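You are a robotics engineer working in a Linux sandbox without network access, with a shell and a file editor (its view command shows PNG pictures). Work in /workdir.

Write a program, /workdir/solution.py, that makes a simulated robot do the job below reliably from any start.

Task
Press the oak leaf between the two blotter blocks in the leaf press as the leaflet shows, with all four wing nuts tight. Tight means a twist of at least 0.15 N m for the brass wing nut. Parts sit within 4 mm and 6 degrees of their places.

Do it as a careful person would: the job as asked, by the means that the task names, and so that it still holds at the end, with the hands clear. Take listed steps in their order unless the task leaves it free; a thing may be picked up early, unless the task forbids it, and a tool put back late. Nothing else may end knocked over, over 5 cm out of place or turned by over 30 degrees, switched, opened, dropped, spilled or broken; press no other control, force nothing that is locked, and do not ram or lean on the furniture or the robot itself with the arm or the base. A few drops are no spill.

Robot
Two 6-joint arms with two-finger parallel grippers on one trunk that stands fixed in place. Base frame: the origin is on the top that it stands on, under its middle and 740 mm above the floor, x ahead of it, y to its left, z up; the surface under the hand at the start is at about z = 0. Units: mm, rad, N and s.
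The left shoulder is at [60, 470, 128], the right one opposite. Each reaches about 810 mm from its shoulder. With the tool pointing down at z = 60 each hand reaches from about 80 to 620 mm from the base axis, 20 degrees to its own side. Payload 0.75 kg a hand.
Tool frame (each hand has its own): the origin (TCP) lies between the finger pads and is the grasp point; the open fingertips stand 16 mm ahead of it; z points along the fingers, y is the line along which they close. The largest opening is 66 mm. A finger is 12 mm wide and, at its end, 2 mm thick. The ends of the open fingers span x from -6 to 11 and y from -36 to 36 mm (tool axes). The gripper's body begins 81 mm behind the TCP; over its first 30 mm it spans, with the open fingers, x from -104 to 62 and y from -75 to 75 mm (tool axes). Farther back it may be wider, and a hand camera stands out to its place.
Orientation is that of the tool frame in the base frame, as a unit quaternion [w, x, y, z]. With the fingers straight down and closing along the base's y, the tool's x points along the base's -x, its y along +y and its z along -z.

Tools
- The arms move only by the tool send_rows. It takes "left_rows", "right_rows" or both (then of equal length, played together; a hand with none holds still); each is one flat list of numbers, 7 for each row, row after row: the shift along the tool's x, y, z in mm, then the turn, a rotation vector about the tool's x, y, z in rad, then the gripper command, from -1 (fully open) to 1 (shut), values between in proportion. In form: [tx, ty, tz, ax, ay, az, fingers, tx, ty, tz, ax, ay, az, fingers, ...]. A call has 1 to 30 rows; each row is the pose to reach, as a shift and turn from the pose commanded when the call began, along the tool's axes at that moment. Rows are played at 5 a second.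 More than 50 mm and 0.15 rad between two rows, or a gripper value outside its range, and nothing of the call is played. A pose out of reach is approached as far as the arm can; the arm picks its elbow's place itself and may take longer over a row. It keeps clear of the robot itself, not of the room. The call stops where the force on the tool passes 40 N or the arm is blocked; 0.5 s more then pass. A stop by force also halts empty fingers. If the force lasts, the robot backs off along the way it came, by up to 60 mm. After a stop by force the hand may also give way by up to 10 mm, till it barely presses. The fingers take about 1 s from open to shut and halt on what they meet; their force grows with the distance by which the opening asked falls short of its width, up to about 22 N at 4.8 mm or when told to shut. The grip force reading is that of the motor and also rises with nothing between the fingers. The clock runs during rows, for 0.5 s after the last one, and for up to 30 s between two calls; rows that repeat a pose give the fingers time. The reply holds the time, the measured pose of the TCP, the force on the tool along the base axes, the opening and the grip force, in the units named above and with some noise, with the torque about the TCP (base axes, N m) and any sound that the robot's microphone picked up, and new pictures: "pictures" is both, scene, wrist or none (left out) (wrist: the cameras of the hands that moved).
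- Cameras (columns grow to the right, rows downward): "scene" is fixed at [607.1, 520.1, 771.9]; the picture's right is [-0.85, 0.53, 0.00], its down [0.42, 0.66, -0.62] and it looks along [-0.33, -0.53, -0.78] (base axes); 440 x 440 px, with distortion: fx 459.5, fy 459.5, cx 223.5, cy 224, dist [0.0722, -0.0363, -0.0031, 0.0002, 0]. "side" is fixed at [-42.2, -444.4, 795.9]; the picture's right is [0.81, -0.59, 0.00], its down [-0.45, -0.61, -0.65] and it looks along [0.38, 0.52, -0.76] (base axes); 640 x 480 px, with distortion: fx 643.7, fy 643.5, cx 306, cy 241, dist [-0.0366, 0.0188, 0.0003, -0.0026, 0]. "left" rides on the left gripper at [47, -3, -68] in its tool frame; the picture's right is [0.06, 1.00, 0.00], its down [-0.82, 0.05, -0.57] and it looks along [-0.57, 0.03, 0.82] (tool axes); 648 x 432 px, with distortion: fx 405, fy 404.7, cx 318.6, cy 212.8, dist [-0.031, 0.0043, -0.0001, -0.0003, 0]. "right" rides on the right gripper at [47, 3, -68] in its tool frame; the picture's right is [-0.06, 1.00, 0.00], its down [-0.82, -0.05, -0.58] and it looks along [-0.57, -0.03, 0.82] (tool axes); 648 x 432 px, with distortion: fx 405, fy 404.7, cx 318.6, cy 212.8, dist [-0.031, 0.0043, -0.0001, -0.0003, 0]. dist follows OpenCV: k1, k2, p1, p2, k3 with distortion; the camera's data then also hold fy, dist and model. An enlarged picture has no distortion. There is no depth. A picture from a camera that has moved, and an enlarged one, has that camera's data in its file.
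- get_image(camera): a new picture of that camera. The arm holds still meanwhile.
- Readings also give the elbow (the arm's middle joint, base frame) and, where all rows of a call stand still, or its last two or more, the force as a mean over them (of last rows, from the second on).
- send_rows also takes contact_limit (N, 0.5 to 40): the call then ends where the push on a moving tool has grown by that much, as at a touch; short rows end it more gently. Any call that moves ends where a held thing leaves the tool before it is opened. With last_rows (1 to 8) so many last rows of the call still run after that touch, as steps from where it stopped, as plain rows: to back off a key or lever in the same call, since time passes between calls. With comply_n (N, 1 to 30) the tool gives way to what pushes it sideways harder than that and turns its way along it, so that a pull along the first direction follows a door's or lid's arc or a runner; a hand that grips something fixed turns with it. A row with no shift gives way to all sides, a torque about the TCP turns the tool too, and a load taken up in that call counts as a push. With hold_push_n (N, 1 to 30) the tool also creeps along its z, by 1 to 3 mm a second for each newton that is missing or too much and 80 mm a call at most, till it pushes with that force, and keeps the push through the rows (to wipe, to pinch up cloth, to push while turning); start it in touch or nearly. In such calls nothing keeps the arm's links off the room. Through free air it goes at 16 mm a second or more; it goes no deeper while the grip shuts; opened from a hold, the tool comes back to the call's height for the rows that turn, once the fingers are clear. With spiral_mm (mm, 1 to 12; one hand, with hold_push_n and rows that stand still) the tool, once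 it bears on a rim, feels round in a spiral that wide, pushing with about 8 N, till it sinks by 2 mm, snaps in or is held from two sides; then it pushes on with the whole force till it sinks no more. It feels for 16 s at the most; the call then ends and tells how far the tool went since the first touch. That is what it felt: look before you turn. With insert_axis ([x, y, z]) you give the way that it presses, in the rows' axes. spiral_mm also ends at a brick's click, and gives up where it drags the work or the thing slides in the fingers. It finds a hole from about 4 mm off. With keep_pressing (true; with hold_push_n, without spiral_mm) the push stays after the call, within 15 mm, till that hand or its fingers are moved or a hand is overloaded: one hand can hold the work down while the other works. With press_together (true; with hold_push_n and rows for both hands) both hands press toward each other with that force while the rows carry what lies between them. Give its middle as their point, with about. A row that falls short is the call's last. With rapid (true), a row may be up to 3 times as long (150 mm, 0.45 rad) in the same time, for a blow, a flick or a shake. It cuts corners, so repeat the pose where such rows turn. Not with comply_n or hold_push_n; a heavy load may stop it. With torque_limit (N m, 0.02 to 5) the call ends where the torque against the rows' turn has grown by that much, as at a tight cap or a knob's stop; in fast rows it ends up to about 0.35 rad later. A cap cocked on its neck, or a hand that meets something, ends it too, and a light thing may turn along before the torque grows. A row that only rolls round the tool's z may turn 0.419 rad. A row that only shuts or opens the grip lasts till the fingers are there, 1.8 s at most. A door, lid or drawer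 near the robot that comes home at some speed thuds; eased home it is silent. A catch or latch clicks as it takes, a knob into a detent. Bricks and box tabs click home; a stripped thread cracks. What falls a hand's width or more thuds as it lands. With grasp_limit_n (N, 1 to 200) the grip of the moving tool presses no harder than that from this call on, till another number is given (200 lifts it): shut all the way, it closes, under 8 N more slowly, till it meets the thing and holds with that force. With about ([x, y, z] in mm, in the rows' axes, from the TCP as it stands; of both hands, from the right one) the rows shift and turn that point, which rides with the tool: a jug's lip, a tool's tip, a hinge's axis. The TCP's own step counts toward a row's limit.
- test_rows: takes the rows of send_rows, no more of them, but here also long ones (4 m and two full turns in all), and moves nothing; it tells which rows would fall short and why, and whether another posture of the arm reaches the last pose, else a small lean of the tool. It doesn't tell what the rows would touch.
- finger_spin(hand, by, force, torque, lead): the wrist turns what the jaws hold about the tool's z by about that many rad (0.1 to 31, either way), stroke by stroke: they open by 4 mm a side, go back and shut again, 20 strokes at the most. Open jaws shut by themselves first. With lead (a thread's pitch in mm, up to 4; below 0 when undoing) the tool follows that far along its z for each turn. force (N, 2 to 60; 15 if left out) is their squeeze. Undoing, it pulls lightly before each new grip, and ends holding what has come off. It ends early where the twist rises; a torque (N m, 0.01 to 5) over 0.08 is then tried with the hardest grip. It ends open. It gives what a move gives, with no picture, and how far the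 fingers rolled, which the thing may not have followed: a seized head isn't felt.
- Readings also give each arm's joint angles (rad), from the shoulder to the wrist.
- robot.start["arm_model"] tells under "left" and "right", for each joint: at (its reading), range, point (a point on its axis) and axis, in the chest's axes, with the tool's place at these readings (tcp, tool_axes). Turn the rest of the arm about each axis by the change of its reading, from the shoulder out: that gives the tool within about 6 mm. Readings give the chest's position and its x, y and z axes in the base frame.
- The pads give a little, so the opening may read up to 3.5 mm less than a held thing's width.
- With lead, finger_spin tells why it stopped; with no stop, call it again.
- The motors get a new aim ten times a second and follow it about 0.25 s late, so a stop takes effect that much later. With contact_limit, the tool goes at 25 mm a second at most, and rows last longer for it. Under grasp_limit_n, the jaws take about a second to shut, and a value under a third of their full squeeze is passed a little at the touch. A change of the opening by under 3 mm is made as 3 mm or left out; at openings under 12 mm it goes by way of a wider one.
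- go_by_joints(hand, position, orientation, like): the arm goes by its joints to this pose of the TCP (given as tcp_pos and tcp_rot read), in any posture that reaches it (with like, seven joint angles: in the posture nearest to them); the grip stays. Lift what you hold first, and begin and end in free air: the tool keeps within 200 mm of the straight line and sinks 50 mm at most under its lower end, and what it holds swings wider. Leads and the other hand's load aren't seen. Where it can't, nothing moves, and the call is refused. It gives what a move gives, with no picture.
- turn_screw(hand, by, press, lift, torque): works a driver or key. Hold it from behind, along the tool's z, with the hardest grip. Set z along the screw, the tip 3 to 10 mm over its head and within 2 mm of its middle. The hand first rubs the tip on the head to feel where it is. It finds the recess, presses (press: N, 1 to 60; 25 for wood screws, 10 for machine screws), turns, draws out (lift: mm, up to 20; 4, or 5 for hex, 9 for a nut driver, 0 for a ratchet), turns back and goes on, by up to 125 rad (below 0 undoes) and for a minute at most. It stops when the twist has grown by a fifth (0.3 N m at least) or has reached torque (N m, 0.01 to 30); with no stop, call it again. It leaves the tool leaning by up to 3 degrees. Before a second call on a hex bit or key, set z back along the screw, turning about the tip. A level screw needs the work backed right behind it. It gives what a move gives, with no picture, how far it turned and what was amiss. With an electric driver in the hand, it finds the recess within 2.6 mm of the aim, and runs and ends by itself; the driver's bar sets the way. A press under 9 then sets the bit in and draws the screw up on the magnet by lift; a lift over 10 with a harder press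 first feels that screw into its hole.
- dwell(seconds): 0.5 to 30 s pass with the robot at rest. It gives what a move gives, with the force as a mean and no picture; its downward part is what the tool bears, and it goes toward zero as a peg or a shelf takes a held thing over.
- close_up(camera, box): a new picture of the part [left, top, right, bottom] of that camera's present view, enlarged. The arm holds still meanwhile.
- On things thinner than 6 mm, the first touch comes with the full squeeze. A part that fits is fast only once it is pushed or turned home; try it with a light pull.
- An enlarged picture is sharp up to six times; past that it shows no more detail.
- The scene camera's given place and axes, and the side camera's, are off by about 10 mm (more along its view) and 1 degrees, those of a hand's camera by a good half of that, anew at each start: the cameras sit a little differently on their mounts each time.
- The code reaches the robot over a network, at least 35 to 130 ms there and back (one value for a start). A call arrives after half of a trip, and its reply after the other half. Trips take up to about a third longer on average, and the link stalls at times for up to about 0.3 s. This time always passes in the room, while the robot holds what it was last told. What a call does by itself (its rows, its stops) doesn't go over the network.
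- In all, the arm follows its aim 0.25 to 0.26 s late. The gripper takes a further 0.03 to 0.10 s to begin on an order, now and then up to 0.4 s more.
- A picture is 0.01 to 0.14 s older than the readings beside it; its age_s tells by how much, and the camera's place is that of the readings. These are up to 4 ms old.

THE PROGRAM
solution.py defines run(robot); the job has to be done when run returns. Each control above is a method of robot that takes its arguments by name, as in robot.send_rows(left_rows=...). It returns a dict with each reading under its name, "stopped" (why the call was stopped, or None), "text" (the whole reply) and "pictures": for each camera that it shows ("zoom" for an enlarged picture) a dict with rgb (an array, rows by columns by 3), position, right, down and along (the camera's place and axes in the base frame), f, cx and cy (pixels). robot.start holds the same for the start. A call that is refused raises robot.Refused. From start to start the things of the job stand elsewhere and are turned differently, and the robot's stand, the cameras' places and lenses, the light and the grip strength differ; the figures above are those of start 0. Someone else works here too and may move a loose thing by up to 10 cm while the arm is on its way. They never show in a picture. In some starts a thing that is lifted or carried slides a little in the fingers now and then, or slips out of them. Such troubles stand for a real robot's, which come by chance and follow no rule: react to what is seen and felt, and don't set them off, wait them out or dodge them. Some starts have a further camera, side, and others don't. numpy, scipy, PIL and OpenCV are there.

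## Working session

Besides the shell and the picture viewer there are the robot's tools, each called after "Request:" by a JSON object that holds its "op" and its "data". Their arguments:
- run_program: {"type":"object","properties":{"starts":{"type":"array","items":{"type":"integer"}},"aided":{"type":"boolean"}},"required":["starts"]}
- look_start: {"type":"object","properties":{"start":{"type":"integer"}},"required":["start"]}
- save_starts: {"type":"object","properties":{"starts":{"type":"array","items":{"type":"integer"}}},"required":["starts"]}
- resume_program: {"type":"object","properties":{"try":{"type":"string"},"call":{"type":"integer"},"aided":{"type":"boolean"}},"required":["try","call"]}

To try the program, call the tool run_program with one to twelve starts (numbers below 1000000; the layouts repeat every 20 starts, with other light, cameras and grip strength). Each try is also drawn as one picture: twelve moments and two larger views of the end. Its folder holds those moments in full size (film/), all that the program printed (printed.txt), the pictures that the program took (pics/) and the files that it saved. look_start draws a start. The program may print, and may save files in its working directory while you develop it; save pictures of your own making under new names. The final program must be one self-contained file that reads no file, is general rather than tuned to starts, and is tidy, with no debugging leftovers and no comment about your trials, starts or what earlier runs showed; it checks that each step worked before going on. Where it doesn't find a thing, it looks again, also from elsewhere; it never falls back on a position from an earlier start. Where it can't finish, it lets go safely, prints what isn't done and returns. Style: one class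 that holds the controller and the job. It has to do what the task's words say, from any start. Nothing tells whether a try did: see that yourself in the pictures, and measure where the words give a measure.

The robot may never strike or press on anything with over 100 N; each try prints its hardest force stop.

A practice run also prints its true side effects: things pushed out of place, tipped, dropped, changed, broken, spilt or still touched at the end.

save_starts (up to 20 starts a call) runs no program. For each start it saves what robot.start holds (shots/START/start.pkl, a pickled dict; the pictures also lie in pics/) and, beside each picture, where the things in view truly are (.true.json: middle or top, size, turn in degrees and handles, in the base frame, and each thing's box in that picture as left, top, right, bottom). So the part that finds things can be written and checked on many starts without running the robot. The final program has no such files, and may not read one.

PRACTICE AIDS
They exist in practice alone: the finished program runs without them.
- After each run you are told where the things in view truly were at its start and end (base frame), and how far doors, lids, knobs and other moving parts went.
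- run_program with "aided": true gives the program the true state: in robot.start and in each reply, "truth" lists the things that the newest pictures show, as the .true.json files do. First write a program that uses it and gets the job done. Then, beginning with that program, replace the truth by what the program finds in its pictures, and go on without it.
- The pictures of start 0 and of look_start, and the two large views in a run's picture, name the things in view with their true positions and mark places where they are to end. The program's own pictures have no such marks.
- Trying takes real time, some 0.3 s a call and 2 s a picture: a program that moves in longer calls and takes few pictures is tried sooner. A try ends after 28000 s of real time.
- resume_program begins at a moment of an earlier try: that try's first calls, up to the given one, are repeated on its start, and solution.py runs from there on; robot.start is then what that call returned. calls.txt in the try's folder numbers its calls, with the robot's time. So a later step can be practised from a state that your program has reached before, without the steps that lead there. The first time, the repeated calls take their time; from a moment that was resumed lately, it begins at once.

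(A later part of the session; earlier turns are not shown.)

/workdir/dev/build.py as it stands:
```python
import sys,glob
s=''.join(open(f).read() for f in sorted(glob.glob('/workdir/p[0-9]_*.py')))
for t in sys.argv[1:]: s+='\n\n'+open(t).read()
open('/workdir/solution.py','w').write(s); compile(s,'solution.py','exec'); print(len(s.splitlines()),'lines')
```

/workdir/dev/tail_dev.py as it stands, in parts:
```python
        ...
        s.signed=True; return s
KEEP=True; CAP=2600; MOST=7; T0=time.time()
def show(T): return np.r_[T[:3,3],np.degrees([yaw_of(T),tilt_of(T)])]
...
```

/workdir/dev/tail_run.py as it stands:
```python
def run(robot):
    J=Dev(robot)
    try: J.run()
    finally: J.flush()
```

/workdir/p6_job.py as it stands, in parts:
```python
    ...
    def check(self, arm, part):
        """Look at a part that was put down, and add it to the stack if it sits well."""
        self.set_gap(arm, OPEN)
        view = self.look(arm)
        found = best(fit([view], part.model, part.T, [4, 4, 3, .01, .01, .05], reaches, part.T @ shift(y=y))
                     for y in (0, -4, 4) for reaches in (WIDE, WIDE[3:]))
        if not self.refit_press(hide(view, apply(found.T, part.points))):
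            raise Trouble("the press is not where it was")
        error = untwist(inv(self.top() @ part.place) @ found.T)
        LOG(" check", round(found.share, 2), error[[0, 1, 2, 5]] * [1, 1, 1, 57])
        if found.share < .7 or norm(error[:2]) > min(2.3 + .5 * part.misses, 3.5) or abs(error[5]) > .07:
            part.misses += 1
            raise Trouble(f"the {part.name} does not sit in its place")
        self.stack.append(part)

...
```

```bash
cd /workdir; grep -E "tighten [0-9]|Trying|^== (run_down|add_nut)|sits|stud [0-9]" runs/056_start44/log.txt | tail -60; grep -ci "crack" runs/05*/texts.txt
```

```text
== add_nut [] call 182 t 331 real 380 cpu 75
 stud 1 0.84 [-1.15 -0.94 -0.03]
 sits [-0.33  1.1   0.54] 1
 sits [-0.91  1.07 -2.08] 0
== run_down [1] call 215 t 380 real 431 cpu 79
== add_nut [] call 295 t 501 real 541 cpu 84
 stud 2 0.8 [-0.25  0.27  0.04]
 sits [0.66 1.84 0.22] 2
 sits [ 1.81 -0.1   0.39] 4
 stud 2 0.84 [-0.39  0.05 -0.05]
 sits [-0.7  -0.83 -1.4 ] 5
 sits [-1.54  0.13 -3.02] 0
== run_down [2] call 350 t 577 real 632 cpu 91
== add_nut [] call 428 t 694 real 750 cpu 96
== add_nut [] call 450 t 724 real 784 cpu 101
 stud 3 0.99 [-0.08 -1.96 -0.03]
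 sits [-0.11 -0.16 -0.93] 2
 sits [ 0.92  0.5  -2.06] 1
== run_down [3] call 491 t 778 real 844 cpu 105
== add_nut [] call 591 t 922 real 1004 cpu 112
== add_nut [] call 623 t 961 real 1050 cpu 116
 stud 0 0.94 [-0.22 -1.06 -0.09]
 sits [ 0.22 -0.26 -1.23] 2
 sits [ 1.21  0.67 -2.18] 1
== run_down [0] call 654 t 1006 real 1105 cpu 119
  tighten 0 35.18 -> 36.61 False
  tighten 2 35.18 -> 36.63 False
  tighten 1 35.19 -> 36.62 False
  tighten 3 35.19 -> 36.70 False
  tighten 0 36.62 -> 38.06 False
  tighten 2 36.63 -> 38.02 False
  tighten 1 36.61 -> 38.16 False
  tighten 3 36.69 -> 38.15 False
  tighten 0 38.05 -> 38.30 True
  tighten 2 38.01 -> 38.34 True
  tighten 1 38.16 -> 39.72 False
  tighten 3 38.16 -> 38.59 True
  tighten 0 38.32 -> 38.59 True
  tighten 2 38.34 -> 38.39 True
  tighten 1 39.73 -> 41.21 False
  tighten 3 38.60 -> 38.61 True
Trying again: the hand was stopped at a wing nut
  tighten 2 38.37 -> 38.38 True
  tighten 1 41.20 -> 42.74 False
  tighten 3 38.61 -> 38.67 True
  tighten 0 38.84 -> 38.85 True
  tighten 2 38.38 -> 38.41 True
Trying again: the hand was stopped at a wing nut
  tighten 3 38.67 -> 38.70 True
  tighten 0 38.85 -> 38.90 True
  tighten 2 38.40 -> 38.58 True
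  tighten 1 43.30 -> 43.36 True
runs/050_start23/texts.txt:0
runs/051_start23/texts.txt:0
runs/052_start23/texts.txt:0
runs/053_start23/texts.txt:0
runs/054_start44/texts.txt:0
runs/054_start45/texts.txt:0
runs/054_start47/texts.txt:0
runs/054_start48/texts.txt:0
runs/054_start52/texts.txt:0
runs/054_start53/texts.txt:0
runs/054_start56/texts.txt:0
runs/054_start57/texts.txt:0
runs/055_start44/texts.txt:0
runs/056_start44/texts.txt:0
runs/056_start47/texts.txt:0
runs/056_start48/texts.txt:0
runs/056_start53/texts.txt:0
```

```bash
cd /workdir; for d in runs/04[36]_start* runs/05[46]_start*; do echo "$d: $(grep -E '^ (over|in|seat|felt|plate) ' $d/log.txt | sed 's/  */ /g' | paste -sd' ')"; done | cut -c1-330
```

```text
runs/043_start0:  over [-0.68 -0.16 27.61 0.25 0.24 -0.09]  in [-0.12 0.69 18.29 0.35 0.11 -0.07]  seat [ 0.59 -0.18 1.54 -0.12 0.05 -0.06]  plate 0.77 [ 1.37 -0.61 0.21 -0.08 0.2 -0.04]
runs/043_start19:  over [-0.1 -0.32 25.27 -0.12 0.16 0.1 ]  in [ 0.02 0.08 15.13 0.12 0.45 0.05]  seat [-0.28 0.37 0.95 0.07 0.3 0.05]  plate 0.72 [-0.84 0.14 1.02 0.18 -0.23 0.02]
runs/043_start6: 
runs/043_start9:  over [-0.33 0.29 26.63 0.24 0.03 0.02]  in [-1.06 0.22 15.54 0.32 0.1 0.01]  seat [-0.97 -0.09 0.85 0.21 0.28 -0.21]  plate 0.72 [ 0.04 -1.02 0.08 0.6 0.46 -0.04]
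runs/046_start0:  over [-0.41 -0.06 23.72 -0.01 0.16 0.1 ]  in [-0.75 -0.53 12.27 -0.22 0.41 0.01]  seat [-0.39 0.38 -0.75 -0.11 0.29 -0.09]  plate 0.78 [1.64 0.06 0.07 0.1 0.05 0.07]
runs/046_start10:  over [ 0.53 -0.19 27.12 -0.13 -0.04 0.03]  in [ 0.12 -0.56 20.3 -0.42 0.12 0.14]  seat [ 0.35 0.55 1.1 0.09 -0.05 0.27]  plate 0.77 [-0.38 0.77 0.41 -0.07 -0.42 0.01]
runs/046_start11:  over [-0.01 0.28 24.77 -0.02 -0.44 -0.07]  in [-0.44 0.26 13.93 -0.04 -0.68 -0.11]  seat [-2.07 0.62 -0.02 0.02 0.13 0.21]  plate 0.72 [-0.55 0.87 0.9 -0.66 -0.3 0.2 ]
runs/046_start18:  over [ 0.22 0.72 27.27 -0.33 -0.21 0.03]  in [-0.47 0.13 16.87 -0.68 -0.12 0.11]  seat [-0.45 1.07 2.16 -0.15 -0.17 -0.09]  plate 0.8 [0.96 1.03 0.33 0.15 0.26 0.13]
runs/046_start6:  over [ 0.3 0.01 27.54 0.34 -0.1 -0.05]  in [ 0.58 1.45 21.56 0.64 -0.3 0.01]  seat [ 1.2 1.6 21.27 0.92 -1.44 0.12]  over [-0.33 -0.09 25.22 -0.11 0.08 0.13]  in [-0.51 -0.75 19.64 -0.14 -0.03 0.18]  seat [ 0.12 -0.3 19.28 0.36 -0.77 0.09]  over [-0.36 -0.06 27.15 0.06 0.09 -0.2 ]  in [ 0.18 0.52 20.6 0.09 -0.2
runs/046_start7:  over [ 0.36 -0.11 26.6 -0.02 -0.18 -0.1 ]  in [-0.37 -0.4 16.72 -0.14 -0.08 -0.16]  seat [-0.43 0.12 2.16 -0.15 0.01 -0.14]  plate 0.76 [ 1.32 -0.29 0.46 0.22 0.1 -0.01]
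runs/054_start44:  over [ 1.74 -0.4 25.79 -0.35 -0.42 0.15]  in [ 0.83 0.18 19.98 -0.22 -0.33 0.19]  seat [ 1.46 0.75 19.46 0.6 -1.34 0.42]  felt [ 1.15 0.11 -1.82 -0.7 -1.31 0.57]  plate 0.69 [ 1.56 0.29 0.32 0.74 -0.08 0.06]
runs/054_start45:  over [ 0.61 -0.39 25.43 -0.2 0.06 0.04]  in [ 0.14 -0.14 14.96 0. 0.25 0.13]  seat [-0.16 0.65 0.05 0.04 0.23 0.38]  plate 0.77 [ 1.71 -0.15 0.49 0.57 0.29 0.42]
runs/054_start47:  over [ 0.37 -0.16 26.11 0.06 -0.63 0.23]  in [-0.03 -0.89 18.03 0.17 -0.63 0.05]  seat [-0.26 -0.77 2.41 0.16 -0.32 0.07]  plate 0.75 [-0.29 -1.47 0.48 0.32 -0.62 -0.07]
runs/054_start48:  over [-0.02 0.22 23.96 0.16 -0.39 -0.22]  in [ 0.35 -0.31 13.19 -0.06 -0.44 -0.12]  seat [-0.88 -0.53 -1.09 -0.22 0.12 0.02]  plate 0.59 [-0.6 0.5 -0.46 0.95 0.07 0.04]
runs/054_start52:  over [ 0.23 0.65 27.29 0.1 -0.39 0.18]  in [ 0.47 1.42 21.1 0.44 -0.51 0.22]  seat [-1.49 1.11 2.14 0.4 0.02 0.04]  plate 0.75 [ 0.92 -0.07 0.62 0.71 -0.16 0.12]
runs/054_start53:  over [ 0.31 0.4 26.32 0.37 -0.03 0.03]  in [-1.15 1.1 13.77 0.5 0.26 -0.04]  seat [-1.35 0.53 -0.3 0.28 0.25 -0. ]  plate 0.78 [-0.97 -0.58 0.98 0.81 -0.09 -0.03]
runs/054_start56:  over [ 0.19 0.38 23.82 0.43 0.15 0.1 ]  in [ 0.83 0.24 13.18 0.5 -0.13 -0.07]  seat [-0.37 -0.1 1.43 0.19 -0.12 0.24]  plate 0.71 [-1.27 -1.14 0.49 -0.26 -0.89 0.11]
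runs/054_start57:  over [ 0.5 -0.71 27.1 -0.87 -0.38 0.08]  in [-0.72 -0.67 14.7 -0.87 -0.15 0.24]  seat [-1.59 0.04 -1.55 -0.24 0.17 -0.21]  plate 0.79 [-0.17 -0.23 0.23 -0.46 -0.38 -0.16]
runs/056_start44:  over [ 0.25 -0.21 25.95 -0.04 -0.09 0.11]  in [ 0.15 -0.68 19.37 -0.14 -0.06 -0.02]  seat [ 0.93 -0.2 18.78 0.45 -1.03 0.22]  felt [ 1.96 1. -2.78 1.08 -1.76 0.61]  plate 0.69 [ 1.75 0.52 0.15 -0.43 0.02 -0.05]
runs/056_start47:  over [-0.76 0.62 26.11 0.23 -0.27 -0.24]  in [-1.09 0.13 15.92 0.22 -0.28 -0.31]  seat [-1.08 0.42 3.24 0.22 -0.3 0.19]  plate 0.72 [ 0.7 -0.07 0.43 0.11 -0.48 0.32]
runs/056_start48:  over [ 0.29 -0.15 23.56 0.06 -0.5 -0.18]  in [ 0.2 -0.38 13.08 -0.2 -0.45 0.02]  seat [-0.59 -0.8 0.83 0.13 0.14 -0.11]  plate 0.58 [ 0.69 0.59 -1.24 0.78 -0.11 0.05]
runs/056_start53:  over [-0.55 0.19 22.98 0.3 0.31 -0.01]  in [-1.64 0.86 11.81 0.35 0.47 0.01]  seat [-0.86 0.13 2.89 0.37 0.27 -0.07]  plate 0.77 [ 1.48 -1.68 0.87 0.79 0.56 -0.02]
```

```bash
cd /workdir; sed -i 's/CAP=2600; MOST=7/CAP=4000; MOST=12/' dev/tail_dev.py; sed -i 's/min(2.3 + .5 \* part.misses, 3.5)/min(1.9 + .6 * part.misses, 3.5)/' p6_job.py; python3 dev/build.py dev/tail_dev.py dev/tail_run.py; du -sh runs; df -h /workdir | tail -1
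```

```text
1878 lines
8.6G	runs
/dev/vda        252G   11G   71G  14% /
```

Request:
{"op": "run_program", "data": {"starts": [61,62,63,74,75,66,71,60]}}

```text
start 61: the program ran to its end; ended at 1938 s after 1514 calls; force stops 0; side effects: none; picture: runs/057_start61/film.png
truly, at the start (base frame, mm): leaf press base middle [247.0, 94.0, 40.0], turned -55.0 degrees; blotter block middle [217.0, 313.0, 26.0], turned -91.0 degrees; blotter block middle [397.0, 310.0, 26.0], turned -91.0 degrees; orange oak leaf middle [307.0, 317.0, 22.0], turned -91.0 degrees; press top plate middle [230.0, -162.0, 43.0], turned -91.0 degrees; brass wing nut middle [335.0, -124.0, 20.0], turned -91.0 degrees; brass wing nut middle [405.0, -125.0, 20.0], turned -91.0 degrees; brass wing nut middle [334.0, -204.0, 20.0], turned -91.0 degrees; brass wing nut middle [404.0, -205.0, 20.0], turned -91.0 degrees; press parts board middle [309.0, 77.0, 11.0], turned -91.0 degrees; leaf press leaflet middle [575.0, 35.0, 133.0], turned -90.0 degrees; striped runner middle [341.0, 529.0, 15.0], its own corners [[341.0, 505.0, 1.0], [194.0, 578.0, 25.0], [211.0, 447.0, 1.0], [498.0, 497.0, 1.0]], 25% lying open
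truly, at the end (base frame, mm): leaf press base middle [250.0, 100.0, 40.0], turned -57.0 degrees; blotter block middle [251.0, 100.0, 33.0], turned -57.0 degrees; blotter block middle [251.0, 99.0, 44.0], turned -57.0 degrees; orange oak leaf middle [248.0, 103.0, 39.0], turned -57.0 degrees; press top plate middle [252.0, 100.0, 72.0], turned -57.0 degrees; brass wing nut middle [332.0, 46.0, 73.0], turned 84.0 degrees; brass wing nut middle [266.0, 4.0, 73.0], turned 70.0 degrees; brass wing nut middle [234.0, 196.0, 73.0], turned 102.0 degrees; brass wing nut middle [169.0, 153.0, 73.0], turned 129.0 degrees; striped runner middle [341.0, 529.0, 15.0], its own corners [[341.0, 505.0, 1.0], [194.0, 578.0, 25.0], [211.0, 447.0, 1.0], [498.0, 497.0, 1.0]], 25% lying open; press parts board middle [309.0, 77.0, 11.0], turned -91.0 degrees; leaf press leaflet middle [575.0, 35.0, 133.0], turned -90.0 degrees
Trying again: the left arm was stopped: stopped in row 6 (left hand): the held thing left the tool; the commanded pose is now the measured one
The leaf is pressed.

start 62: the program ran to its end; ended at 1859 s after 1456 calls; force stops 0; side effects: none; picture: runs/057_start62/film.png
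truly, at the start (base frame, mm): leaf press base middle [250.0, 85.0, 40.0], turned -7.0 degrees; blotter block middle [215.0, 255.0, 26.0], turned -90.0 degrees; blotter block middle [395.0, 256.0, 26.0], turned -90.0 degrees; orange oak leaf middle [305.0, 260.0, 22.0], turned -90.0 degrees; press top plate middle [238.0, -220.0, 43.0], turned -90.0 degrees; brass wing nut middle [342.0, -180.0, 20.0], turned -90.0 degrees; brass wing nut middle [390.0, -185.0, 16.0], turned 26.0 degrees; brass wing nut middle [354.0, -243.0, 16.0], turned 94.0 degrees; brass wing nut middle [413.0, -259.0, 20.0], turned -90.0 degrees; press parts board middle [311.0, 20.0, 11.0], turned -90.0 degrees; leaf press leaflet middle [569.0, -44.0, 133.0], turned -89.0 degrees; striped runner middle [341.0, 480.0, 15.0], its own corners [[341.0, 455.0, 1.0], [194.0, 528.0, 25.0], [211.0, 397.0, 1.0], [498.0, 448.0, 1.0]], 25% lying open
truly, at the end (base frame, mm): leaf press base middle [252.0, 88.0, 40.0], turned -8.0 degrees; blotter block middle [251.0, 89.0, 44.0], turned -9.0 degrees; blotter block middle [252.0, 88.0, 33.0], turned -8.0 degrees; orange oak leaf middle [246.0, 89.0, 39.0], turned -8.0 degrees; press top plate middle [253.0, 89.0, 72.0], turned -8.0 degrees; brass wing nut middle [158.0, 62.0, 73.0], turned 100.0 degrees; brass wing nut middle [345.0, 114.0, 73.0], turned -15.0 degrees; brass wing nut middle [169.0, 139.0, 73.0], turned 147.0 degrees; striped runner middle [341.0, 480.0, 15.0], its own corners [[341.0, 455.0, 1.0], [194.0, 528.0, 25.0], [211.0, 397.0, 1.0], [498.0, 448.0, 1.0]], 25% lying open; press parts board middle [312.0, 20.0, 11.0], turned -90.0 degrees; leaf press leaflet middle [569.0, -44.0, 133.0], turned -89.0 degrees
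The leaf is pressed.

start 63: the program ran to its end; ended at 1773 s after 1355 calls; force stops 0; side effects: none; picture: runs/057_start63/film.png
truly, at the start (base frame, mm): leaf press base middle [298.0, 115.0, 40.0], turned -29.0 degrees; blotter block middle [260.0, 320.0, 26.0], turned -90.0 degrees; blotter block middle [440.0, 320.0, 26.0], turned -90.0 degrees; orange oak leaf middle [350.0, 325.0, 22.0], turned -90.0 degrees; press top plate middle [280.0, -155.0, 43.0], turned -90.0 degrees; brass wing nut middle [385.0, -115.0, 20.0], turned -90.0 degrees; brass wing nut middle [455.0, -115.0, 20.0], turned -90.0 degrees; brass wing nut middle [395.0, -192.0, 16.0], turned -108.0 degrees; brass wing nut middle [455.0, -195.0, 20.0], turned -90.0 degrees; press parts board middle [355.0, 85.0, 11.0], turned -90.0 degrees; leaf press leaflet middle [619.0, 58.0, 133.0], turned -91.0 degrees
truly, at the end (base frame, mm): leaf press base middle [302.0, 116.0, 40.0], turned -30.0 degrees; blotter block middle [301.0, 116.0, 33.0], turned -31.0 degrees; blotter block middle [301.0, 118.0, 44.0], turned -31.0 degrees; orange oak leaf middle [297.0, 118.0, 39.0], turned -31.0 degrees; press top plate middle [303.0, 116.0, 72.0], turned -31.0 degrees; brass wing nut middle [245.0, 195.0, 73.0], turned 153.0 degrees; brass wing nut middle [398.0, 105.0, 73.0], turned 137.0 degrees; brass wing nut middle [358.0, 38.0, 73.0], turned -30.0 degrees; brass wing nut middle [205.0, 128.0, 73.0], turned 118.0 degrees; striped runner middle [391.0, 579.0, 15.0], its own corners [[391.0, 555.0, 1.0], [244.0, 628.0, 25.0], [261.0, 497.0, 1.0], [548.0, 547.0, 1.0]], 25% lying open; press parts board middle [355.0, 85.0, 11.0], turned -90.0 degrees
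The leaf is pressed.

start 74: the program ran to its end; ended at 1665 s after 1261 calls; force stops 0; side effects: none; picture: runs/057_start74/film.png
truly, at the start (base frame, mm): leaf press base middle [295.0, 74.0, 40.0], turned 14.0 degrees; blotter block middle [263.0, 282.0, 26.0], turned -90.0 degrees; blotter block middle [443.0, 282.0, 26.0], turned -90.0 degrees; orange oak leaf middle [353.0, 287.0, 22.0], turned -90.0 degrees; press top plate middle [284.0, -193.0, 43.0], turned -90.0 degrees; brass wing nut middle [388.0, -153.0, 20.0], turned -90.0 degrees; brass wing nut middle [458.0, -153.0, 20.0], turned -90.0 degrees; brass wing nut middle [381.0, -222.0, 16.0], turned -79.0 degrees; brass wing nut middle [444.0, -220.0, 16.0], turned -172.0 degrees; press parts board middle [358.0, 47.0, 11.0], turned -90.0 degrees; leaf press leaflet middle [623.0, 29.0, 133.0], turned -91.0 degrees
truly, at the end (base frame, mm): leaf press base middle [297.0, 74.0, 40.0], turned 13.0 degrees; blotter block middle [296.0, 73.0, 33.0], turned 12.0 degrees; blotter block middle [296.0, 73.0, 44.0], turned 13.0 degrees; orange oak leaf middle [292.0, 72.0, 39.0], turned 13.0 degrees; press top plate middle [297.0, 74.0, 72.0], turned -167.0 degrees; brass wing nut middle [219.0, 16.0, 73.0], turned 104.0 degrees; brass wing nut middle [201.0, 92.0, 73.0], turned -59.0 degrees; brass wing nut middle [392.0, 55.0, 73.0], turned -9.0 degrees; brass wing nut middle [375.0, 131.0, 73.0], turned 145.0 degrees; striped runner middle [391.0, 529.0, 15.0], its own corners [[391.0, 505.0, 1.0], [244.0, 578.0, 25.0], [261.0, 447.0, 1.0], [548.0, 497.0, 1.0]], 25% lying open; press parts board middle [358.0, 47.0, 11.0], turned -90.0 degrees
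The leaf is pressed.

start 75: the program ran to its end; ended at 3144 s after 1987 calls; force stops 0; side effects: none; picture: runs/057_start75/film.png
truly, at the start (base frame, mm): leaf press base middle [347.0, 24.0, 40.0], turned -11.0 degrees; blotter block middle [261.0, 298.0, 26.0], turned -90.0 degrees; blotter block middle [441.0, 297.0, 26.0], turned -90.0 degrees; orange oak leaf middle [351.0, 302.0, 22.0], turned -90.0 degrees; press top plate middle [278.0, -177.0, 43.0], turned -90.0 degrees; brass wing nut middle [366.0, -133.0, 16.0], turned -11.0 degrees; brass wing nut middle [454.0, -138.0, 20.0], turned -90.0 degrees; brass wing nut middle [383.0, -218.0, 20.0], turned -90.0 degrees; brass wing nut middle [453.0, -218.0, 20.0], turned -90.0 degrees; press parts board middle [355.0, 62.0, 11.0], turned -90.0 degrees; leaf press leaflet middle [620.0, 100.0, 133.0], turned -89.0 degrees
truly, at the end (base frame, mm): leaf press base middle [316.0, 23.0, 40.0], turned -9.0 degrees; blotter block middle [316.0, 23.0, 33.0], turned -9.0 degrees; blotter block middle [317.0, 25.0, 44.0], turned -8.0 degrees; orange oak leaf middle [311.0, 26.0, 39.0], turned -9.0 degrees; press top plate middle [316.0, 23.0, 72.0], turned -8.0 degrees; brass wing nut middle [410.0, 47.0, 73.0], turned 169.0 degrees; brass wing nut middle [222.0, -2.0, 73.0], turned 95.0 degrees; brass wing nut middle [398.0, -30.0, 73.0], turned 82.0 degrees; brass wing nut middle [234.0, 75.0, 73.0], turned -32.0 degrees; striped runner middle [391.0, 530.0, 15.0], its own corners [[391.0, 505.0, 1.0], [244.0, 578.0, 25.0], [261.0, 447.0, 1.0], [548.0, 498.0, 1.0]], 25% lying open; press parts board middle [355.0, 62.0, 11.0], turned -90.0 degrees; leaf press leaflet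 middle [620.0, 100.0, 133.0], turned -89.0 degrees
Trying again: the top plate did not go over the studs
Trying again: a wing nut is not where it was
Trying again: the right arm was stopped: stopped in row 3 (right hand): the held thing left the tool; the commanded pose is now the measured one
Trying again: a wing nut sits askew in the fingers
Trying again: the right arm was stopped: stopped in row 1 (right hand): the held thing left the tool; the commanded pose is now the measured one
Trying again: the fingers missed the wing nut
Trying again: a wing nut is not where it was
Trying again: a wing nut is not where it was
Trying again: the right arm was stopped: stopped in row 5 (right hand): the held thing left the tool; the commanded pose is now the measured one
Trying again: a wing nut is not where it was
The leaf is pressed.

start 66: the program ran to its end; ended at 2024 s after 1440 calls; force stops 0; side effects: none; picture: runs/057_start66/film.png
truly, at the start (base frame, mm): leaf press base middle [245.0, -1.0, 40.0], turned 31.0 degrees; blotter block middle [210.0, 220.0, 26.0], turned -90.0 degrees; blotter block middle [390.0, 220.0, 26.0], turned -90.0 degrees; orange oak leaf middle [300.0, 225.0, 22.0], turned -90.0 degrees; press top plate middle [230.0, -255.0, 43.0], turned -90.0 degrees; brass wing nut middle [345.0, -225.0, 15.0], turned 96.0 degrees; brass wing nut middle [416.0, -207.0, 16.0], turned -70.0 degrees; brass wing nut middle [335.0, -295.0, 20.0], turned -90.0 degrees; brass wing nut middle [414.0, -280.0, 16.0], turned -104.0 degrees; press parts board middle [305.0, -15.0, 11.0], turned -90.0 degrees; leaf press leaflet middle [564.0, -4.0, 133.0], turned -91.0 degrees
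truly, at the end (base frame, mm): leaf press base middle [245.0, 1.0, 40.0], turned 29.0 degrees; blotter block middle [242.0, 0.0, 44.0], turned -151.0 degrees; blotter block middle [242.0, 0.0, 33.0], turned -152.0 degrees; orange oak leaf middle [249.0, 3.0, 39.0], turned -151.0 degrees; press top plate middle [245.0, 1.0, 72.0], turned -151.0 degrees; brass wing nut middle [149.0, -8.0, 73.0], turned -69.0 degrees; brass wing nut middle [304.0, 78.0, 73.0], turned -34.0 degrees; brass wing nut middle [186.0, -77.0, 73.0], turned 72.0 degrees; brass wing nut middle [342.0, 10.0, 73.0], turned -36.0 degrees; striped runner middle [341.0, 480.0, 15.0], its own corners [[341.0, 455.0, 1.0], [194.0, 528.0, 25.0], [211.0, 397.0, 1.0], [498.0, 448.0, 1.0]], 25% lying open; press parts board middle [305.0, -15.0, 11.0], turned -90.0 degrees
Trying again: the lower blotter does not sit in its place
Trying again: the upper blotter does not sit in its place
Trying again: the left arm was stopped: stopped in row 28 (left hand): the held thing left the tool; the commanded pose is now the measured one
The leaf is pressed.

start 71: the program ran to its end; ended at 1732 s after 1305 calls; force stops 0; side effects: none; picture: runs/057_start71/film.png
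truly, at the start (base frame, mm): leaf press base middle [277.0, -8.0, 40.0], turned -179.0 degrees; blotter block middle [222.0, 228.0, 26.0], turned -93.0 degrees; blotter block middle [402.0, 220.0, 26.0], turned -93.0 degrees; orange oak leaf middle [312.0, 229.0, 22.0], turned -93.0 degrees; press top plate middle [221.0, -247.0, 43.0], turned -93.0 degrees; brass wing nut middle [328.0, -212.0, 20.0], turned -93.0 degrees; brass wing nut middle [398.0, -215.0, 20.0], turned -93.0 degrees; brass wing nut middle [340.0, -297.0, 16.0], turned 118.0 degrees; brass wing nut middle [394.0, -295.0, 20.0], turned -93.0 degrees; press parts board middle [306.0, -11.0, 11.0], turned -93.0 degrees; leaf press leaflet middle [575.0, -15.0, 133.0], turned -90.0 degrees
truly, at the end (base frame, mm): leaf press base middle [275.0, -7.0, 40.0], turned 179.0 degrees; blotter block middle [274.0, -6.0, 44.0], turned -1.0 degrees; blotter block middle [273.0, -7.0, 33.0], turned -1.0 degrees; orange oak leaf middle [270.0, -6.0, 39.0], turned -1.0 degrees; press top plate middle [275.0, -6.0, 72.0], turned 179.0 degrees; brass wing nut middle [186.0, 33.0, 73.0], turned 83.0 degrees; brass wing nut middle [185.0, -45.0, 73.0], turned 107.0 degrees; brass wing nut middle [364.0, 31.0, 73.0], turned -48.0 degrees; brass wing nut middle [363.0, -47.0, 73.0], turned 96.0 degrees; striped runner middle [341.0, 479.0, 15.0], its own corners [[341.0, 455.0, 1.0], [194.0, 528.0, 25.0], [211.0, 397.0, 1.0], [498.0, 447.0, 1.0]], 25% lying open; press parts board middle [306.0, -11.0, 11.0], turned -93.0 degrees; leaf press leaflet middle [575.0, -15.0, 133.0], turned -90.0 degrees
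Trying again: the right arm was stopped: out of reach
The leaf is pressed.

start 60: the program crashed; ended at 4010 s after 2387 calls; force stops 0; side effects: none; picture: runs/057_start60/film.png
truly, at the start (base frame, mm): leaf press base middle [333.0, 8.0, 40.0], turned 13.0 degrees; blotter block middle [268.0, 281.0, 26.0], turned -91.0 degrees; blotter block middle [448.0, 279.0, 26.0], turned -91.0 degrees; orange oak leaf middle [358.0, 285.0, 22.0], turned -91.0 degrees; press top plate middle [283.0, -194.0, 43.0], turned -91.0 degrees; brass wing nut middle [388.0, -155.0, 20.0], turned -91.0 degrees; brass wing nut middle [458.0, -156.0, 20.0], turned -91.0 degrees; brass wing nut middle [387.0, -235.0, 20.0], turned -91.0 degrees; brass wing nut middle [457.0, -236.0, 20.0], turned -91.0 degrees; press parts board middle [360.0, 45.0, 11.0], turned -91.0 degrees; leaf press leaflet middle [618.0, 46.0, 133.0], turned -90.0 degrees
truly, at the end (base frame, mm): leaf press base middle [314.0, -11.0, 40.0], turned 14.0 degrees; blotter block middle [314.0, -12.0, 34.0], turned 14.0 degrees; blotter block middle [315.0, -18.0, 44.0], turned 13.0 degrees; orange oak leaf middle [319.0, -13.0, 39.0], turned -165.0 degrees; press top plate middle [282.0, -194.0, 43.0], turned -90.0 degrees; brass wing nut middle [388.0, -155.0, 20.0], turned -91.0 degrees; brass wing nut middle [458.0, -156.0, 20.0], turned -91.0 degrees; brass wing nut middle [387.0, -235.0, 20.0], turned -91.0 degrees; brass wing nut middle [457.0, -236.0, 20.0], turned -91.0 degrees; press parts board middle [360.0, 45.0, 11.0], turned -91.0 degrees; striped runner middle [391.0, 530.0, 15.0], its own corners [[391.0, 505.0, 1.0], [244.0, 578.0, 25.0], [261.0, 447.0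, 1.0], [548.0, 498.0, 1.0]], 25% lying open; leaf press leaflet middle [618.0, 46.0, 133.0], turned -90.0 degrees
Trying again: the leaf does not sit in its place
Traceback (most recent call last):
  File "solution.py", line 1877, in run
    try: J.run()
         ~~~~~^^
  File "solution.py", line 1784, in run
    self.checkpoint(step, in_a_row)
    ~~~~~~~~~~~~~~~^^^^^^^^^^^^^^^^
  File "solution.py", line 1842, in checkpoint
    if s.robot.t>CAP or s.troubles>MOST: raise RuntimeError('dev cap')
                                         ^^^^^^^^^^^^^^^^^^^^^^^^^^^^^
RuntimeError: dev cap
```

```bash
cd /workdir; cut -c1-170 runs/057_start60/log.txt | head -120
```

```text
== survey [] call 0 t 0 real 0 cpu 1
misfit0 0.585278564538277 11 [328.15   7.43  29.95  13.04   0.  ]
misfit 0.5863437649520213 11 [328.11   7.42  29.93  13.03   0.  ]
== take_stock [] call 33 t 86 real 125 cpu 20
  level ['1.00 129 0.045']
lower blotter [262.56 280.43  30.73  89.3    0.  ]
  level ['0.95 152 0.018']
leaf [352.97 279.04  22.88 -90.72   0.  ]
  level ['0.99 90 0.018']
  level ['1.00 94 0.009']
upper blotter [442.76 278.02  31.2   89.3    0.  ]
== draw_near [] call 42 t 106 real 149 cpu 23
pull [-24. -20.   0.] 2 right 609.7673171716024
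 short [-5.63  0.85  0.  ]
 find press 0.94 251 [309.39 -12.59  30.14  13.54   0.  ]
== add_part ['lower blotter'] call 59 t 138 real 185 cpu 24
  level ['1.00 94 0.004']
lower blotter [262.91 279.5   31.1   89.22   0.  ]
 refit 1.0 63 [ 0.9  -0.28 -0.84 -0.33  0.13  0.15]
 at [-0.34  0.02 -0.47]
 gap 55.4 56
 held lower blotter 1.0 [ 0.66 -0.58  0.44 -0.56  0.08  0.08] 55.4
 aside 1.0 39 [ 1.79 -1.42 -0.07]
 held lower blotter 1.0 [-0.32 -0.02 -0.14  0.06 -0.1   0.02] 55.4
 press 0.95 73 [-0.93  0.03 -1.51  0.05]
 put [-0.12 -0.35 -1.26  0.   -0.02  0.14]
 press 0.97 124 [-0.32  0.12  0.36 -0.04]
 check 1.0 [-0.5  -0.15 -0.    0.23]
== add_part ['leaf'] call 86 t 178 real 239 cpu 27
  level ['0.96 154 0.002']
leaf [353.07 278.73  22.95 -90.72   0.  ]
 refit 0.9 100 [-1.17  0.21  1.43  0.25  0.14  0.06]
 at [-0.3  -0.15 -0.85]
 gap 51.5 52
 held leaf 0.77 [-0.19 -0.33 -0.23  0.76  0.09  0.13] 51.5
 aside 0.95 18 [ 1.46 -0.47  1.37]
 held leaf 0.74 [ 0.03  0.05  0.01 -0.33  0.27 -0.  ] 51.1
 press 0.69 68 [ 0.31 -0.38 -0.45 -0.2 ]
 put [-0.1   0.21 -0.26 -0.19  0.09  0.03]
 press 0.77 91 [ 2.75 -0.02 -0.19  0.47]
 check 0.99 [ 2.7   0.54  0.59 -0.46]
Trying again: the leaf does not sit in its place
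 find press 0.91 142 [309.26 -12.58  31.28  13.63   0.  ]
== add_part ['leaf'] call 122 t 234 real 318 cpu 30
  slanted ['0.99 319']
leaf [ 307.71  -13.59   39.97 -166.72    0.  ]
 rescue ['4.7 0 -16', '5.1 0 -16', '6.5 0 -6', '6.9 0 -14', '10.1 0 -18', '10.5 0 -11']
 refit 0.97 94 [ 0.97 -0.23  0.84 -0.18 -0.3   0.15]
 at [-0.73 -0.67 -1.08]
 gap 43.6 43
 held leaf 0.85 [-0.02  0.76  0.12 -0.27 -0.21 -0.02] 43.6
== add_part ['leaf'] call 150 t 291 real 406 cpu 43
  slanted ['0.93 299']
leaf [352.56 277.59  24.67  89.27   0.  ]
 find press 0.95 230 [309.47 -12.57  29.63  13.43   0.  ]
 press 0.95 230 [-0.01  0.13 -0.02  0.1 ]
 check 1.0 [ 0.45  0.62 -0.3   0.2 ]
== add_part ['leaf'] call 159 t 320 real 454 cpu 59
  level ['0.93 149 0.011']
leaf [352.74 277.54  22.84  89.29   0.  ]
 refit 0.87 116 [ 1.11 -0.49  1.64 -0.28 -0.43  0.03]
 at [-0.28  0.58  0.21]
 gap 51.1 52
 held leaf 0.65 [-0.46 -0.41 -0.3  -0.71 -0.17 -0.25] 51.1
 aside 1.0 16 [-0.2   0.44 -0.27]
 held leaf 0.79 [-0.07 -0.04 -0.08  0.21  0.02 -0.06] 51.1
 press 0.95 87 [-0.79 -0.18 -0.85  0.03]
 put [ 0.05  0.23 -0.64 -0.07  0.17 -0.  ]
 press 0.98 133 [-0.57  0.18  0.11 -0.02]
 check 0.97 [-0.18  0.19  0.37  0.03]
== add_part ['upper blotter'] call 189 t 362 real 519 cpu 63
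  level ['1.00 94 0.013']
upper blotter [443.06 277.93  31.65  89.23   0.  ]
 refit 1.0 63 [ 0.74 -0.06 -0.92 -0.3   0.25  0.1 ]
 at [ 0.37 -0.18  1.29]
 gap 55.4 56
 held upper blotter 0.95 [-0.15 -0.84  0.55 -0.7   0.18  0.09] 55.4
 aside 1.0 19 [ 1.07  0.35 -0.31]
 held upper blotter 0.98 [-0.22 -0.03 -0.06  0.13 -0.07  0.01] 55.4
 press 0.95 78 [ 0.39 -0.1  -0.28  0.02]
 put [ 0.05 -0.71 -1.4  -0.15  0.51  0.14]
 press 0.97 124 [-0.43  0.17  0.06 -0.03]
 check 1.0 [-0.19 -0.58 -0.01  0.16]
== add_part ['top plate'] call 222 t 411 real 593 cpu 66
 find press 0.94 148 [309.5  -12.63  30.49  13.5    0.  ]
  level ['0.85 176 0.026']
top plate [ 277.   -195.3    35.53   89.73    0.  ]
 rescue ['0.1 0 3', '0.5 0 3', '0.7 0 3', '0.9 0 1', '0.9 0 3', '1.1 0 1']
 refit 0.81 118 [-1.56  0.26 -0.63 -0.11 -0.   -0.38]
 at [ 0.38 -0.57 -0.29]
 gap 31.3 31
 held top plate 0.86 [-0.06 -0.56 -1.48 -0.08  0.31  0.09] 31.3
== add_part ['top plate'] call 247 t 450 real 638 cpu 70
  slanted ['0.93 463']
top plate [ 277.09 -192.31   37.87   89.74    3.94]
 rescue ['0.2 0 3', '0.5 0 3', '0.7 0 3', '0.9 0 1', '1.0 0 3', '1.1 0 1']
 refit 0.83 122 [-1.29  0.02 -0.28  0.34 -0.05 -0.01]
 at [-0.02  0.03  0.27]
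 gap 31.3 31
 held top plate 0.83 [ 0.11  0.   -0.08 -0.11  0.13 -0.09] 31.3
== add_part ['top plate'] call 272 t 496 real 698 cpu 87
  slanted ['0.92 457']
top plate [ 276.43 -193.52   37.94   89.78    3.82]
 rescue ['0.2 0 3', '0.5 0 3', '0.7 0 3', '0.9 0 1', '1.0 0 3', '1.1 0 1']
 refit 0.84 123 [-1.16  0.18 -0.62  0.28 -0.14 -0.01]
 at [-0.46 -0.29  0.03]
 gap 31.3 31
 held top plate 0.8 [ 0.07 -0.31  0.08 -0.05  0.05 -0.04] 31.3
== add_part ['top plate'] call 297 t 544 real 763 cpu 107
  slanted ['0.92 456']
top plate [ 276.49 -192.85   38.08   89.85    3.9 ]
 rescue ['0.2 0 3', '0.5 0 3', '0.7 0 2', '0.9 0 1', '1.0 0 3', '1.1 0 1']
 refit 0.85 123 [-1.33  0.18 -0.55  0.14 -0.09  0.04]
 at [-0.61  0.3   0.04]
 gap 31.3 31
 held top plate 0.82 [-0.07 -0.13  0.12 -0.07  0.02 -0.08] 31.3
== add_part ['top plate'] call 322 t 588 real 818 cpu 123
  slanted ['0.93 465']
top plate [ 277.13 -192.8    37.99   89.57    3.88]
 rescue ['0.2 0 3', '0.5 0 3', '0.7 0 3', '0.9 0 1', '1.0 0 3', '1.1 0 1']
```

```bash
cd /workdir; grep -E "^top plate" runs/057_start60/log.txt | awk 'NR%8==0' | cut -c1-100; cut -c1-170 runs/057_start75/log.txt | sed -n '/top plate/,$p' | grep -vE "^  (see|turn|centre|twists|nut\?)" | head -150
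```

```text
top plate [ 277.2  -192.83   37.95   89.7     3.87]
top plate [ 276.76 -193.91   37.86   89.5     3.97]
top plate [ 276.63 -194.55   37.67   89.66    4.02]
top plate [ 278.21 -194.02   37.97   89.86    3.94]
top plate [ 277.12 -193.18   37.83   89.59    3.95]
top plate [ 276.68 -194.27   38.11   89.63    3.9 ]
top plate [ 276.37 -193.63   37.68   89.52    4.04]
top plate [ 276.79 -193.18   38.02   89.47    3.98]
top plate [ 277.2  -193.7    38.08   89.76    3.78]
== add_part ['top plate'] call 149 t 251 real 363 cpu 33
 find press 0.96 164 [320.42  26.38  30.07 170.12   0.  ]
  level ['0.91 211 0.011']
  level ['0.95 194 0.012']
top plate [ 278.51 -174.11   34.42   89.84    0.  ]
 refit 0.69 95 [ 0.1   1.09 -1.16  0.27  0.37 -0.4 ]
 at [ 0.41 -0.19  0.21]
 gap 31.4 31
 held top plate 0.83 [ 0.81  0.63  1.09  0.14 -0.41  0.6 ] 31.4
 over [ 0.85 -1.14 23.8  -0.32 -0.32  0.4 ]
 in [ 0.08 -2.15 22.27 -0.87 -0.05  0.37]
 seat [-0.8  -5.21 14.42 -1.49  0.48  0.36]
 felt [-2.49 -8.55  9.17 -2.08  1.23  1.  ]
Trying again: the top plate did not go over the studs
 find press 0.97 158 [320.97  26.72  29.74 170.06   0.  ]
== add_part ['top plate'] call 199 t 335 real 489 cpu 38
  slanted ['0.85 349']
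top plate [ 267.98 -171.36   33.13   92.14    0.  ]
 find press 0.95 163 [321.35  27.38  30.31 170.18   0.  ]
 press 0.95 164 [-0.03 -0.02  0.02  0.01]
 check 1.0 [ 0.66 -2.35 -0.33 -0.25]
== add_part ['top plate'] call 209 t 372 real 542 cpu 58
 find press 0.96 166 [321.32  27.18  30.27 170.21   0.  ]
  level ['0.94 193 0.014']
top plate [ 268.71 -171.55   35.1    92.18    0.  ]
 refit 0.68 94 [-0.7   1.57 -1.78 -0.16 -0.12 -0.06]
 at [ 0.08 -0.66 -1.4 ]
 gap 31.4 31
 held top plate 0.8 [ 0.    0.8   0.99  0.28 -0.28  0.36] 31.4
 over [ 0.67  1.05 27.02  0.33 -0.43 -0.32]
 in [-0.19  0.76 19.01  0.09 -0.35 -0.52]
 seat [-1.23  1.04  2.77  0.3   0.18  0.03]
 plate 0.76 [-0.76 -0.49 -1.34  1.01 -0.8   0.07]
== draw_near [] call 252 t 431 real 614 cpu 63
pull [-4. -4.  0.] 0 left 586.0966886312731
 short [-4.01 -3.6   0.  ]
 short [-3.75 -1.4   0.  ]
 find press 0.76 187 [322.08  26.77  30.27 170.55   0.  ]
== find_nuts [] call 279 t 474 real 670 cpu 64
== add_nut [] call 283 t 486 real 684 cpu 67
nut [ 367.51 -128.27   15.33  -10.7    88.59]
Trying again: a wing nut is not where it was
 find press 0.77 147 [321.97  26.78  30.27 170.37   0.  ]
== find_nuts [] call 295 t 511 real 705 cpu 68
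== add_nut [] call 298 t 518 real 714 cpu 71
nut [ 277.11 -173.67   16.06  -28.79   89.13]
 pick right False False [ 274.14 -184.17   26.16  -99.33  160.39] 35.8
 at [-0.32 -0.23 -0.78]
 gap 35.3 35.8
Trying again: the right arm was stopped: stopped in row 3 (right hand): the held thing left the tool; the commanded pose is now the measured one
 find press 0.79 150 [322.02  26.84  30.27 170.39   0.  ]
== find_nuts [] call 318 t 557 real 752 cpu 73
== add_nut [] call 322 t 567 real 762 cpu 76
nut [ 273.06 -180.02   14.78  -22.62  115.22]
 pick right False False [ 269.95 -189.67   24.42 -112.13  165.2 ] 35.8
 at [-0.07  0.14 -1.64]
 gap 35.3 35.8
 held wing nut 1.0 [ 1.25  0.06 -0.66  0.27 -0.01  0.28] 35.3
 stand [271.31  -3.11  76.84  65.39  20.  ] [261.88   1.34  88.   -25.31  99.88] (array([ 1.53,  0.98,  1.02, -1.24,  1.85,  2.07]), np.float64(1.2623167392938712))
 held wing nut 0.92 [-0.09 -0.41  0.24  0.41 -0.5  -0.74] 35.3
 put [-0.91  1.03  2.75 -1.38  1.08 -0.68]
== add_nut [] call 345 t 608 real 810 cpu 82
nut [271.31  -3.11  74.27  65.39   0.  ]
 pick left True False [268.84  -1.45  87.51   0.   180.  ] 35.8
 at [-0.36 -0.18  3.18]
 gap 35.3 35.8
 held wing nut 0.98 [-0.08  1.19  2.13 -1.26  0.23 -0.11] 35.3
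 held wing nut 0.98 [ 0.03 -0.26 -0.59  0.34  0.06  0.06] 35.3
 press 0.81 44 [ 0.24  1.13  0.   -0.03]
 held wing nut 0.98 [ 0.01 -0.01 -0.02 -0.03 -0.06  0.04] 35.3
 press 0.49 20 [ 0.98 -1.07  0.    0.02]
 stud 2 0.94 [-2.06 -0.25 -0.09]
 hover [ 0.43 -0.41 -0.88  1.31  0.11  0.15]
 sunk [ 1.56 -0.56  0.6   1.23  0.03  0.15]
 held wing nut 0.96 [-0.02 -0.03  0.   -0.14 -0.32  0.27] 35.3
 sits [ 1.14 -1.37 -0.58] 2
 held wing nut 0.9 [ 0.99 -0.18  3.   -5.15 -7.64 -0.22] 33.7
 sits [-0.63 -0.55 -0.34] 8
 not rolled 33.7 5.196358268633003
 held wing nut 0.95 [-0.34 -0.04  2.42 -3.69  2.61 -0.21] 32.7
 press 0.78 44 [ 0.31 -0.61  0.   -0.1 ]
 held wing nut 0.97 [ 0.02  0.03  0.05 -0.15  0.01 -0.11] 32.7
 press 0.46 18 [ 0.26 -0.59 -0.   -0.86]
 stud 2 0.71 [-1.72 -1.15  0.04]
Trying again: a wing nut sits askew in the fingers
 find press 0.76 145 [321.36  27.42  30.27 170.36   0.  ]
== find_nuts [] call 401 t 692 real 926 cpu 88
== add_nut [] call 405 t 701 real 936 cpu 90
nut [ 384.44 -214.5    18.93   90.42    0.  ]
 pick right True False [ 385.   -215.23   34.58    0.    180.  ] 35.8
 at [0.16 0.36 0.95]
 gap 35.3 35.8
 held wing nut 1.0 [ 0.26  0.51  0.94 -0.74  0.57  0.47] 35.3
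 held wing nut 0.99 [ 0.   -0.19 -0.36 -0.11  0.13  0.  ] 35.3
 press 0.68 30 [-1.22 -0.09  0.    0.19]
 held wing nut 0.97 [ 0.    0.09  0.16 -0.03  0.2  -0.11] 35.3
 press 0.8 69 [ 0.28  0.23  0.   -0.08]
 stud 1 0.81 [-0.58 -0.64 -0.04]
 hover [ 0.28  0.04 -4.17  0.19  0.34  0.13]
 sunk [-0.1   0.51  3.43 -0.05 -0.17  0.15]
 held wing nut 0.9 [-0.01 -0.36  0.96  0.12 -0.34  0.33] 35.3
 sits [-0.26 -0.82 -2.48] 1
 held wing nut 0.89 [ 0.05  0.1   0.2   0.74 -0.74  0.33] 35.3
 sits [-1.    0.04 -3.5 ] 1
== draw_near [] call 433 t 746 real 997 cpu 93
pull [-4. -4.  0.] 0 left 586.1659948894057
 short [-4.  -3.7  0. ]
 short [-3.86 -1.61  0.  ]
 find press 0.77 173 [321.69  25.85  30.27 171.2    0.  ]
== draw_near [] call 451 t 778 real 1040 cpu 95
pull [-4. -4.  0.] 0 left 586.0411225550631
 short [-4.02 -2.7   0.  ]
 short [-3.49 -0.    0.  ]
 find press 0.77 171 [320.76  24.01  30.27 172.31   0.  ]
== run_down [1] call 468 t 801 real 1065 cpu 95
== find_nuts [] call 570 t 948 real 1230 cpu 100
== add_nut [] call 573 t 953 real 1238 cpu 102
nut [ 454.76 -133.92   18.41   89.75    0.  ]
 pick right True False [ 455.14 -135.81   34.68    0.    180.  ] 35.8
 at [-0.18 -0.02  1.06]
 gap 35.3 35.8
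 held wing nut 0.99 [-0.06  0.18  0.43 -0.76  0.01 -0.01] 35.3
 held wing nut 0.98 [ 0.03 -0.13 -0.23 -0.24  0.16 -0.12] 35.3
 press 0.67 22 [-1.7  -4.04 -0.   -0.07]
 held wing nut 0.99 [ 0.01 -0.06 -0.1   0.   -0.   -0.02] 35.3
 press 0.68 32 [-0.13 -0.29  0.    0.03]
 stud 0 0.92 [-1.42 -0.64 -0.09]
 hover [ 0.22 -0.38 -3.94  0.17 -0.15  0.09]
 sunk [ 0.4  -0.12  2.68 -0.35 -0.7   0.09]
 held wing nut 0.9 [-0.08 -0.54 -0.48  0.23  0.69 -0.16] 35.3
 sits [-0.45 -0.19 -3.17] 2
 held wing nut 0.89 [ 0.13  0.27  0.57  0.66 -0.97  0.68] 35.3
 sits [-1.89  0.38 -4.11] 1
== draw_near [] call 601 t 999 real 1299 cpu 105
pull [-6. -4.  0.] 3 left 587.3020431442252
 short [-6.01 -3.71  0.  ]
 short [-5.93 -3.52  0.  ]
 short [-5.56 -2.82  0.  ]
 short [-4.14 -1.03  0.  ]
 short [-3.77 -0.54  0.  ]
 find press 0.81 168 [318.27  23.47  30.27 173.21   0.  ]
== run_down [0] call 623 t 1035 real 1344 cpu 106
== add_nut [] call 704 t 1160 real 1493 cpu 110
nut [ 454.48 -214.72   18.16   89.97    0.  ]
 pick right False False [ 455.14 -216.04   34.88    0.    180.  ] 35.8
 at [-0.05  0.13  2.17]
 gap 35.3 35.8
 held wing nut 0.99 [-0.23  0.79  0.34 -0.53 -0.08  0.04] 35.3
 stand [ 267.38  -10.35   74.27 -141.79    0.  ] [ 266.35   -9.18   86.85 -171.29  178.97] (array([ 1.16,  0.57,  1.21, -0.02,  1.36, -1.08]), np.float64(0.11653755944893
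 held wing nut 0.91 [-0.03  0.04 -1.48 -0.2   0.44 -0.19] 35.3
```

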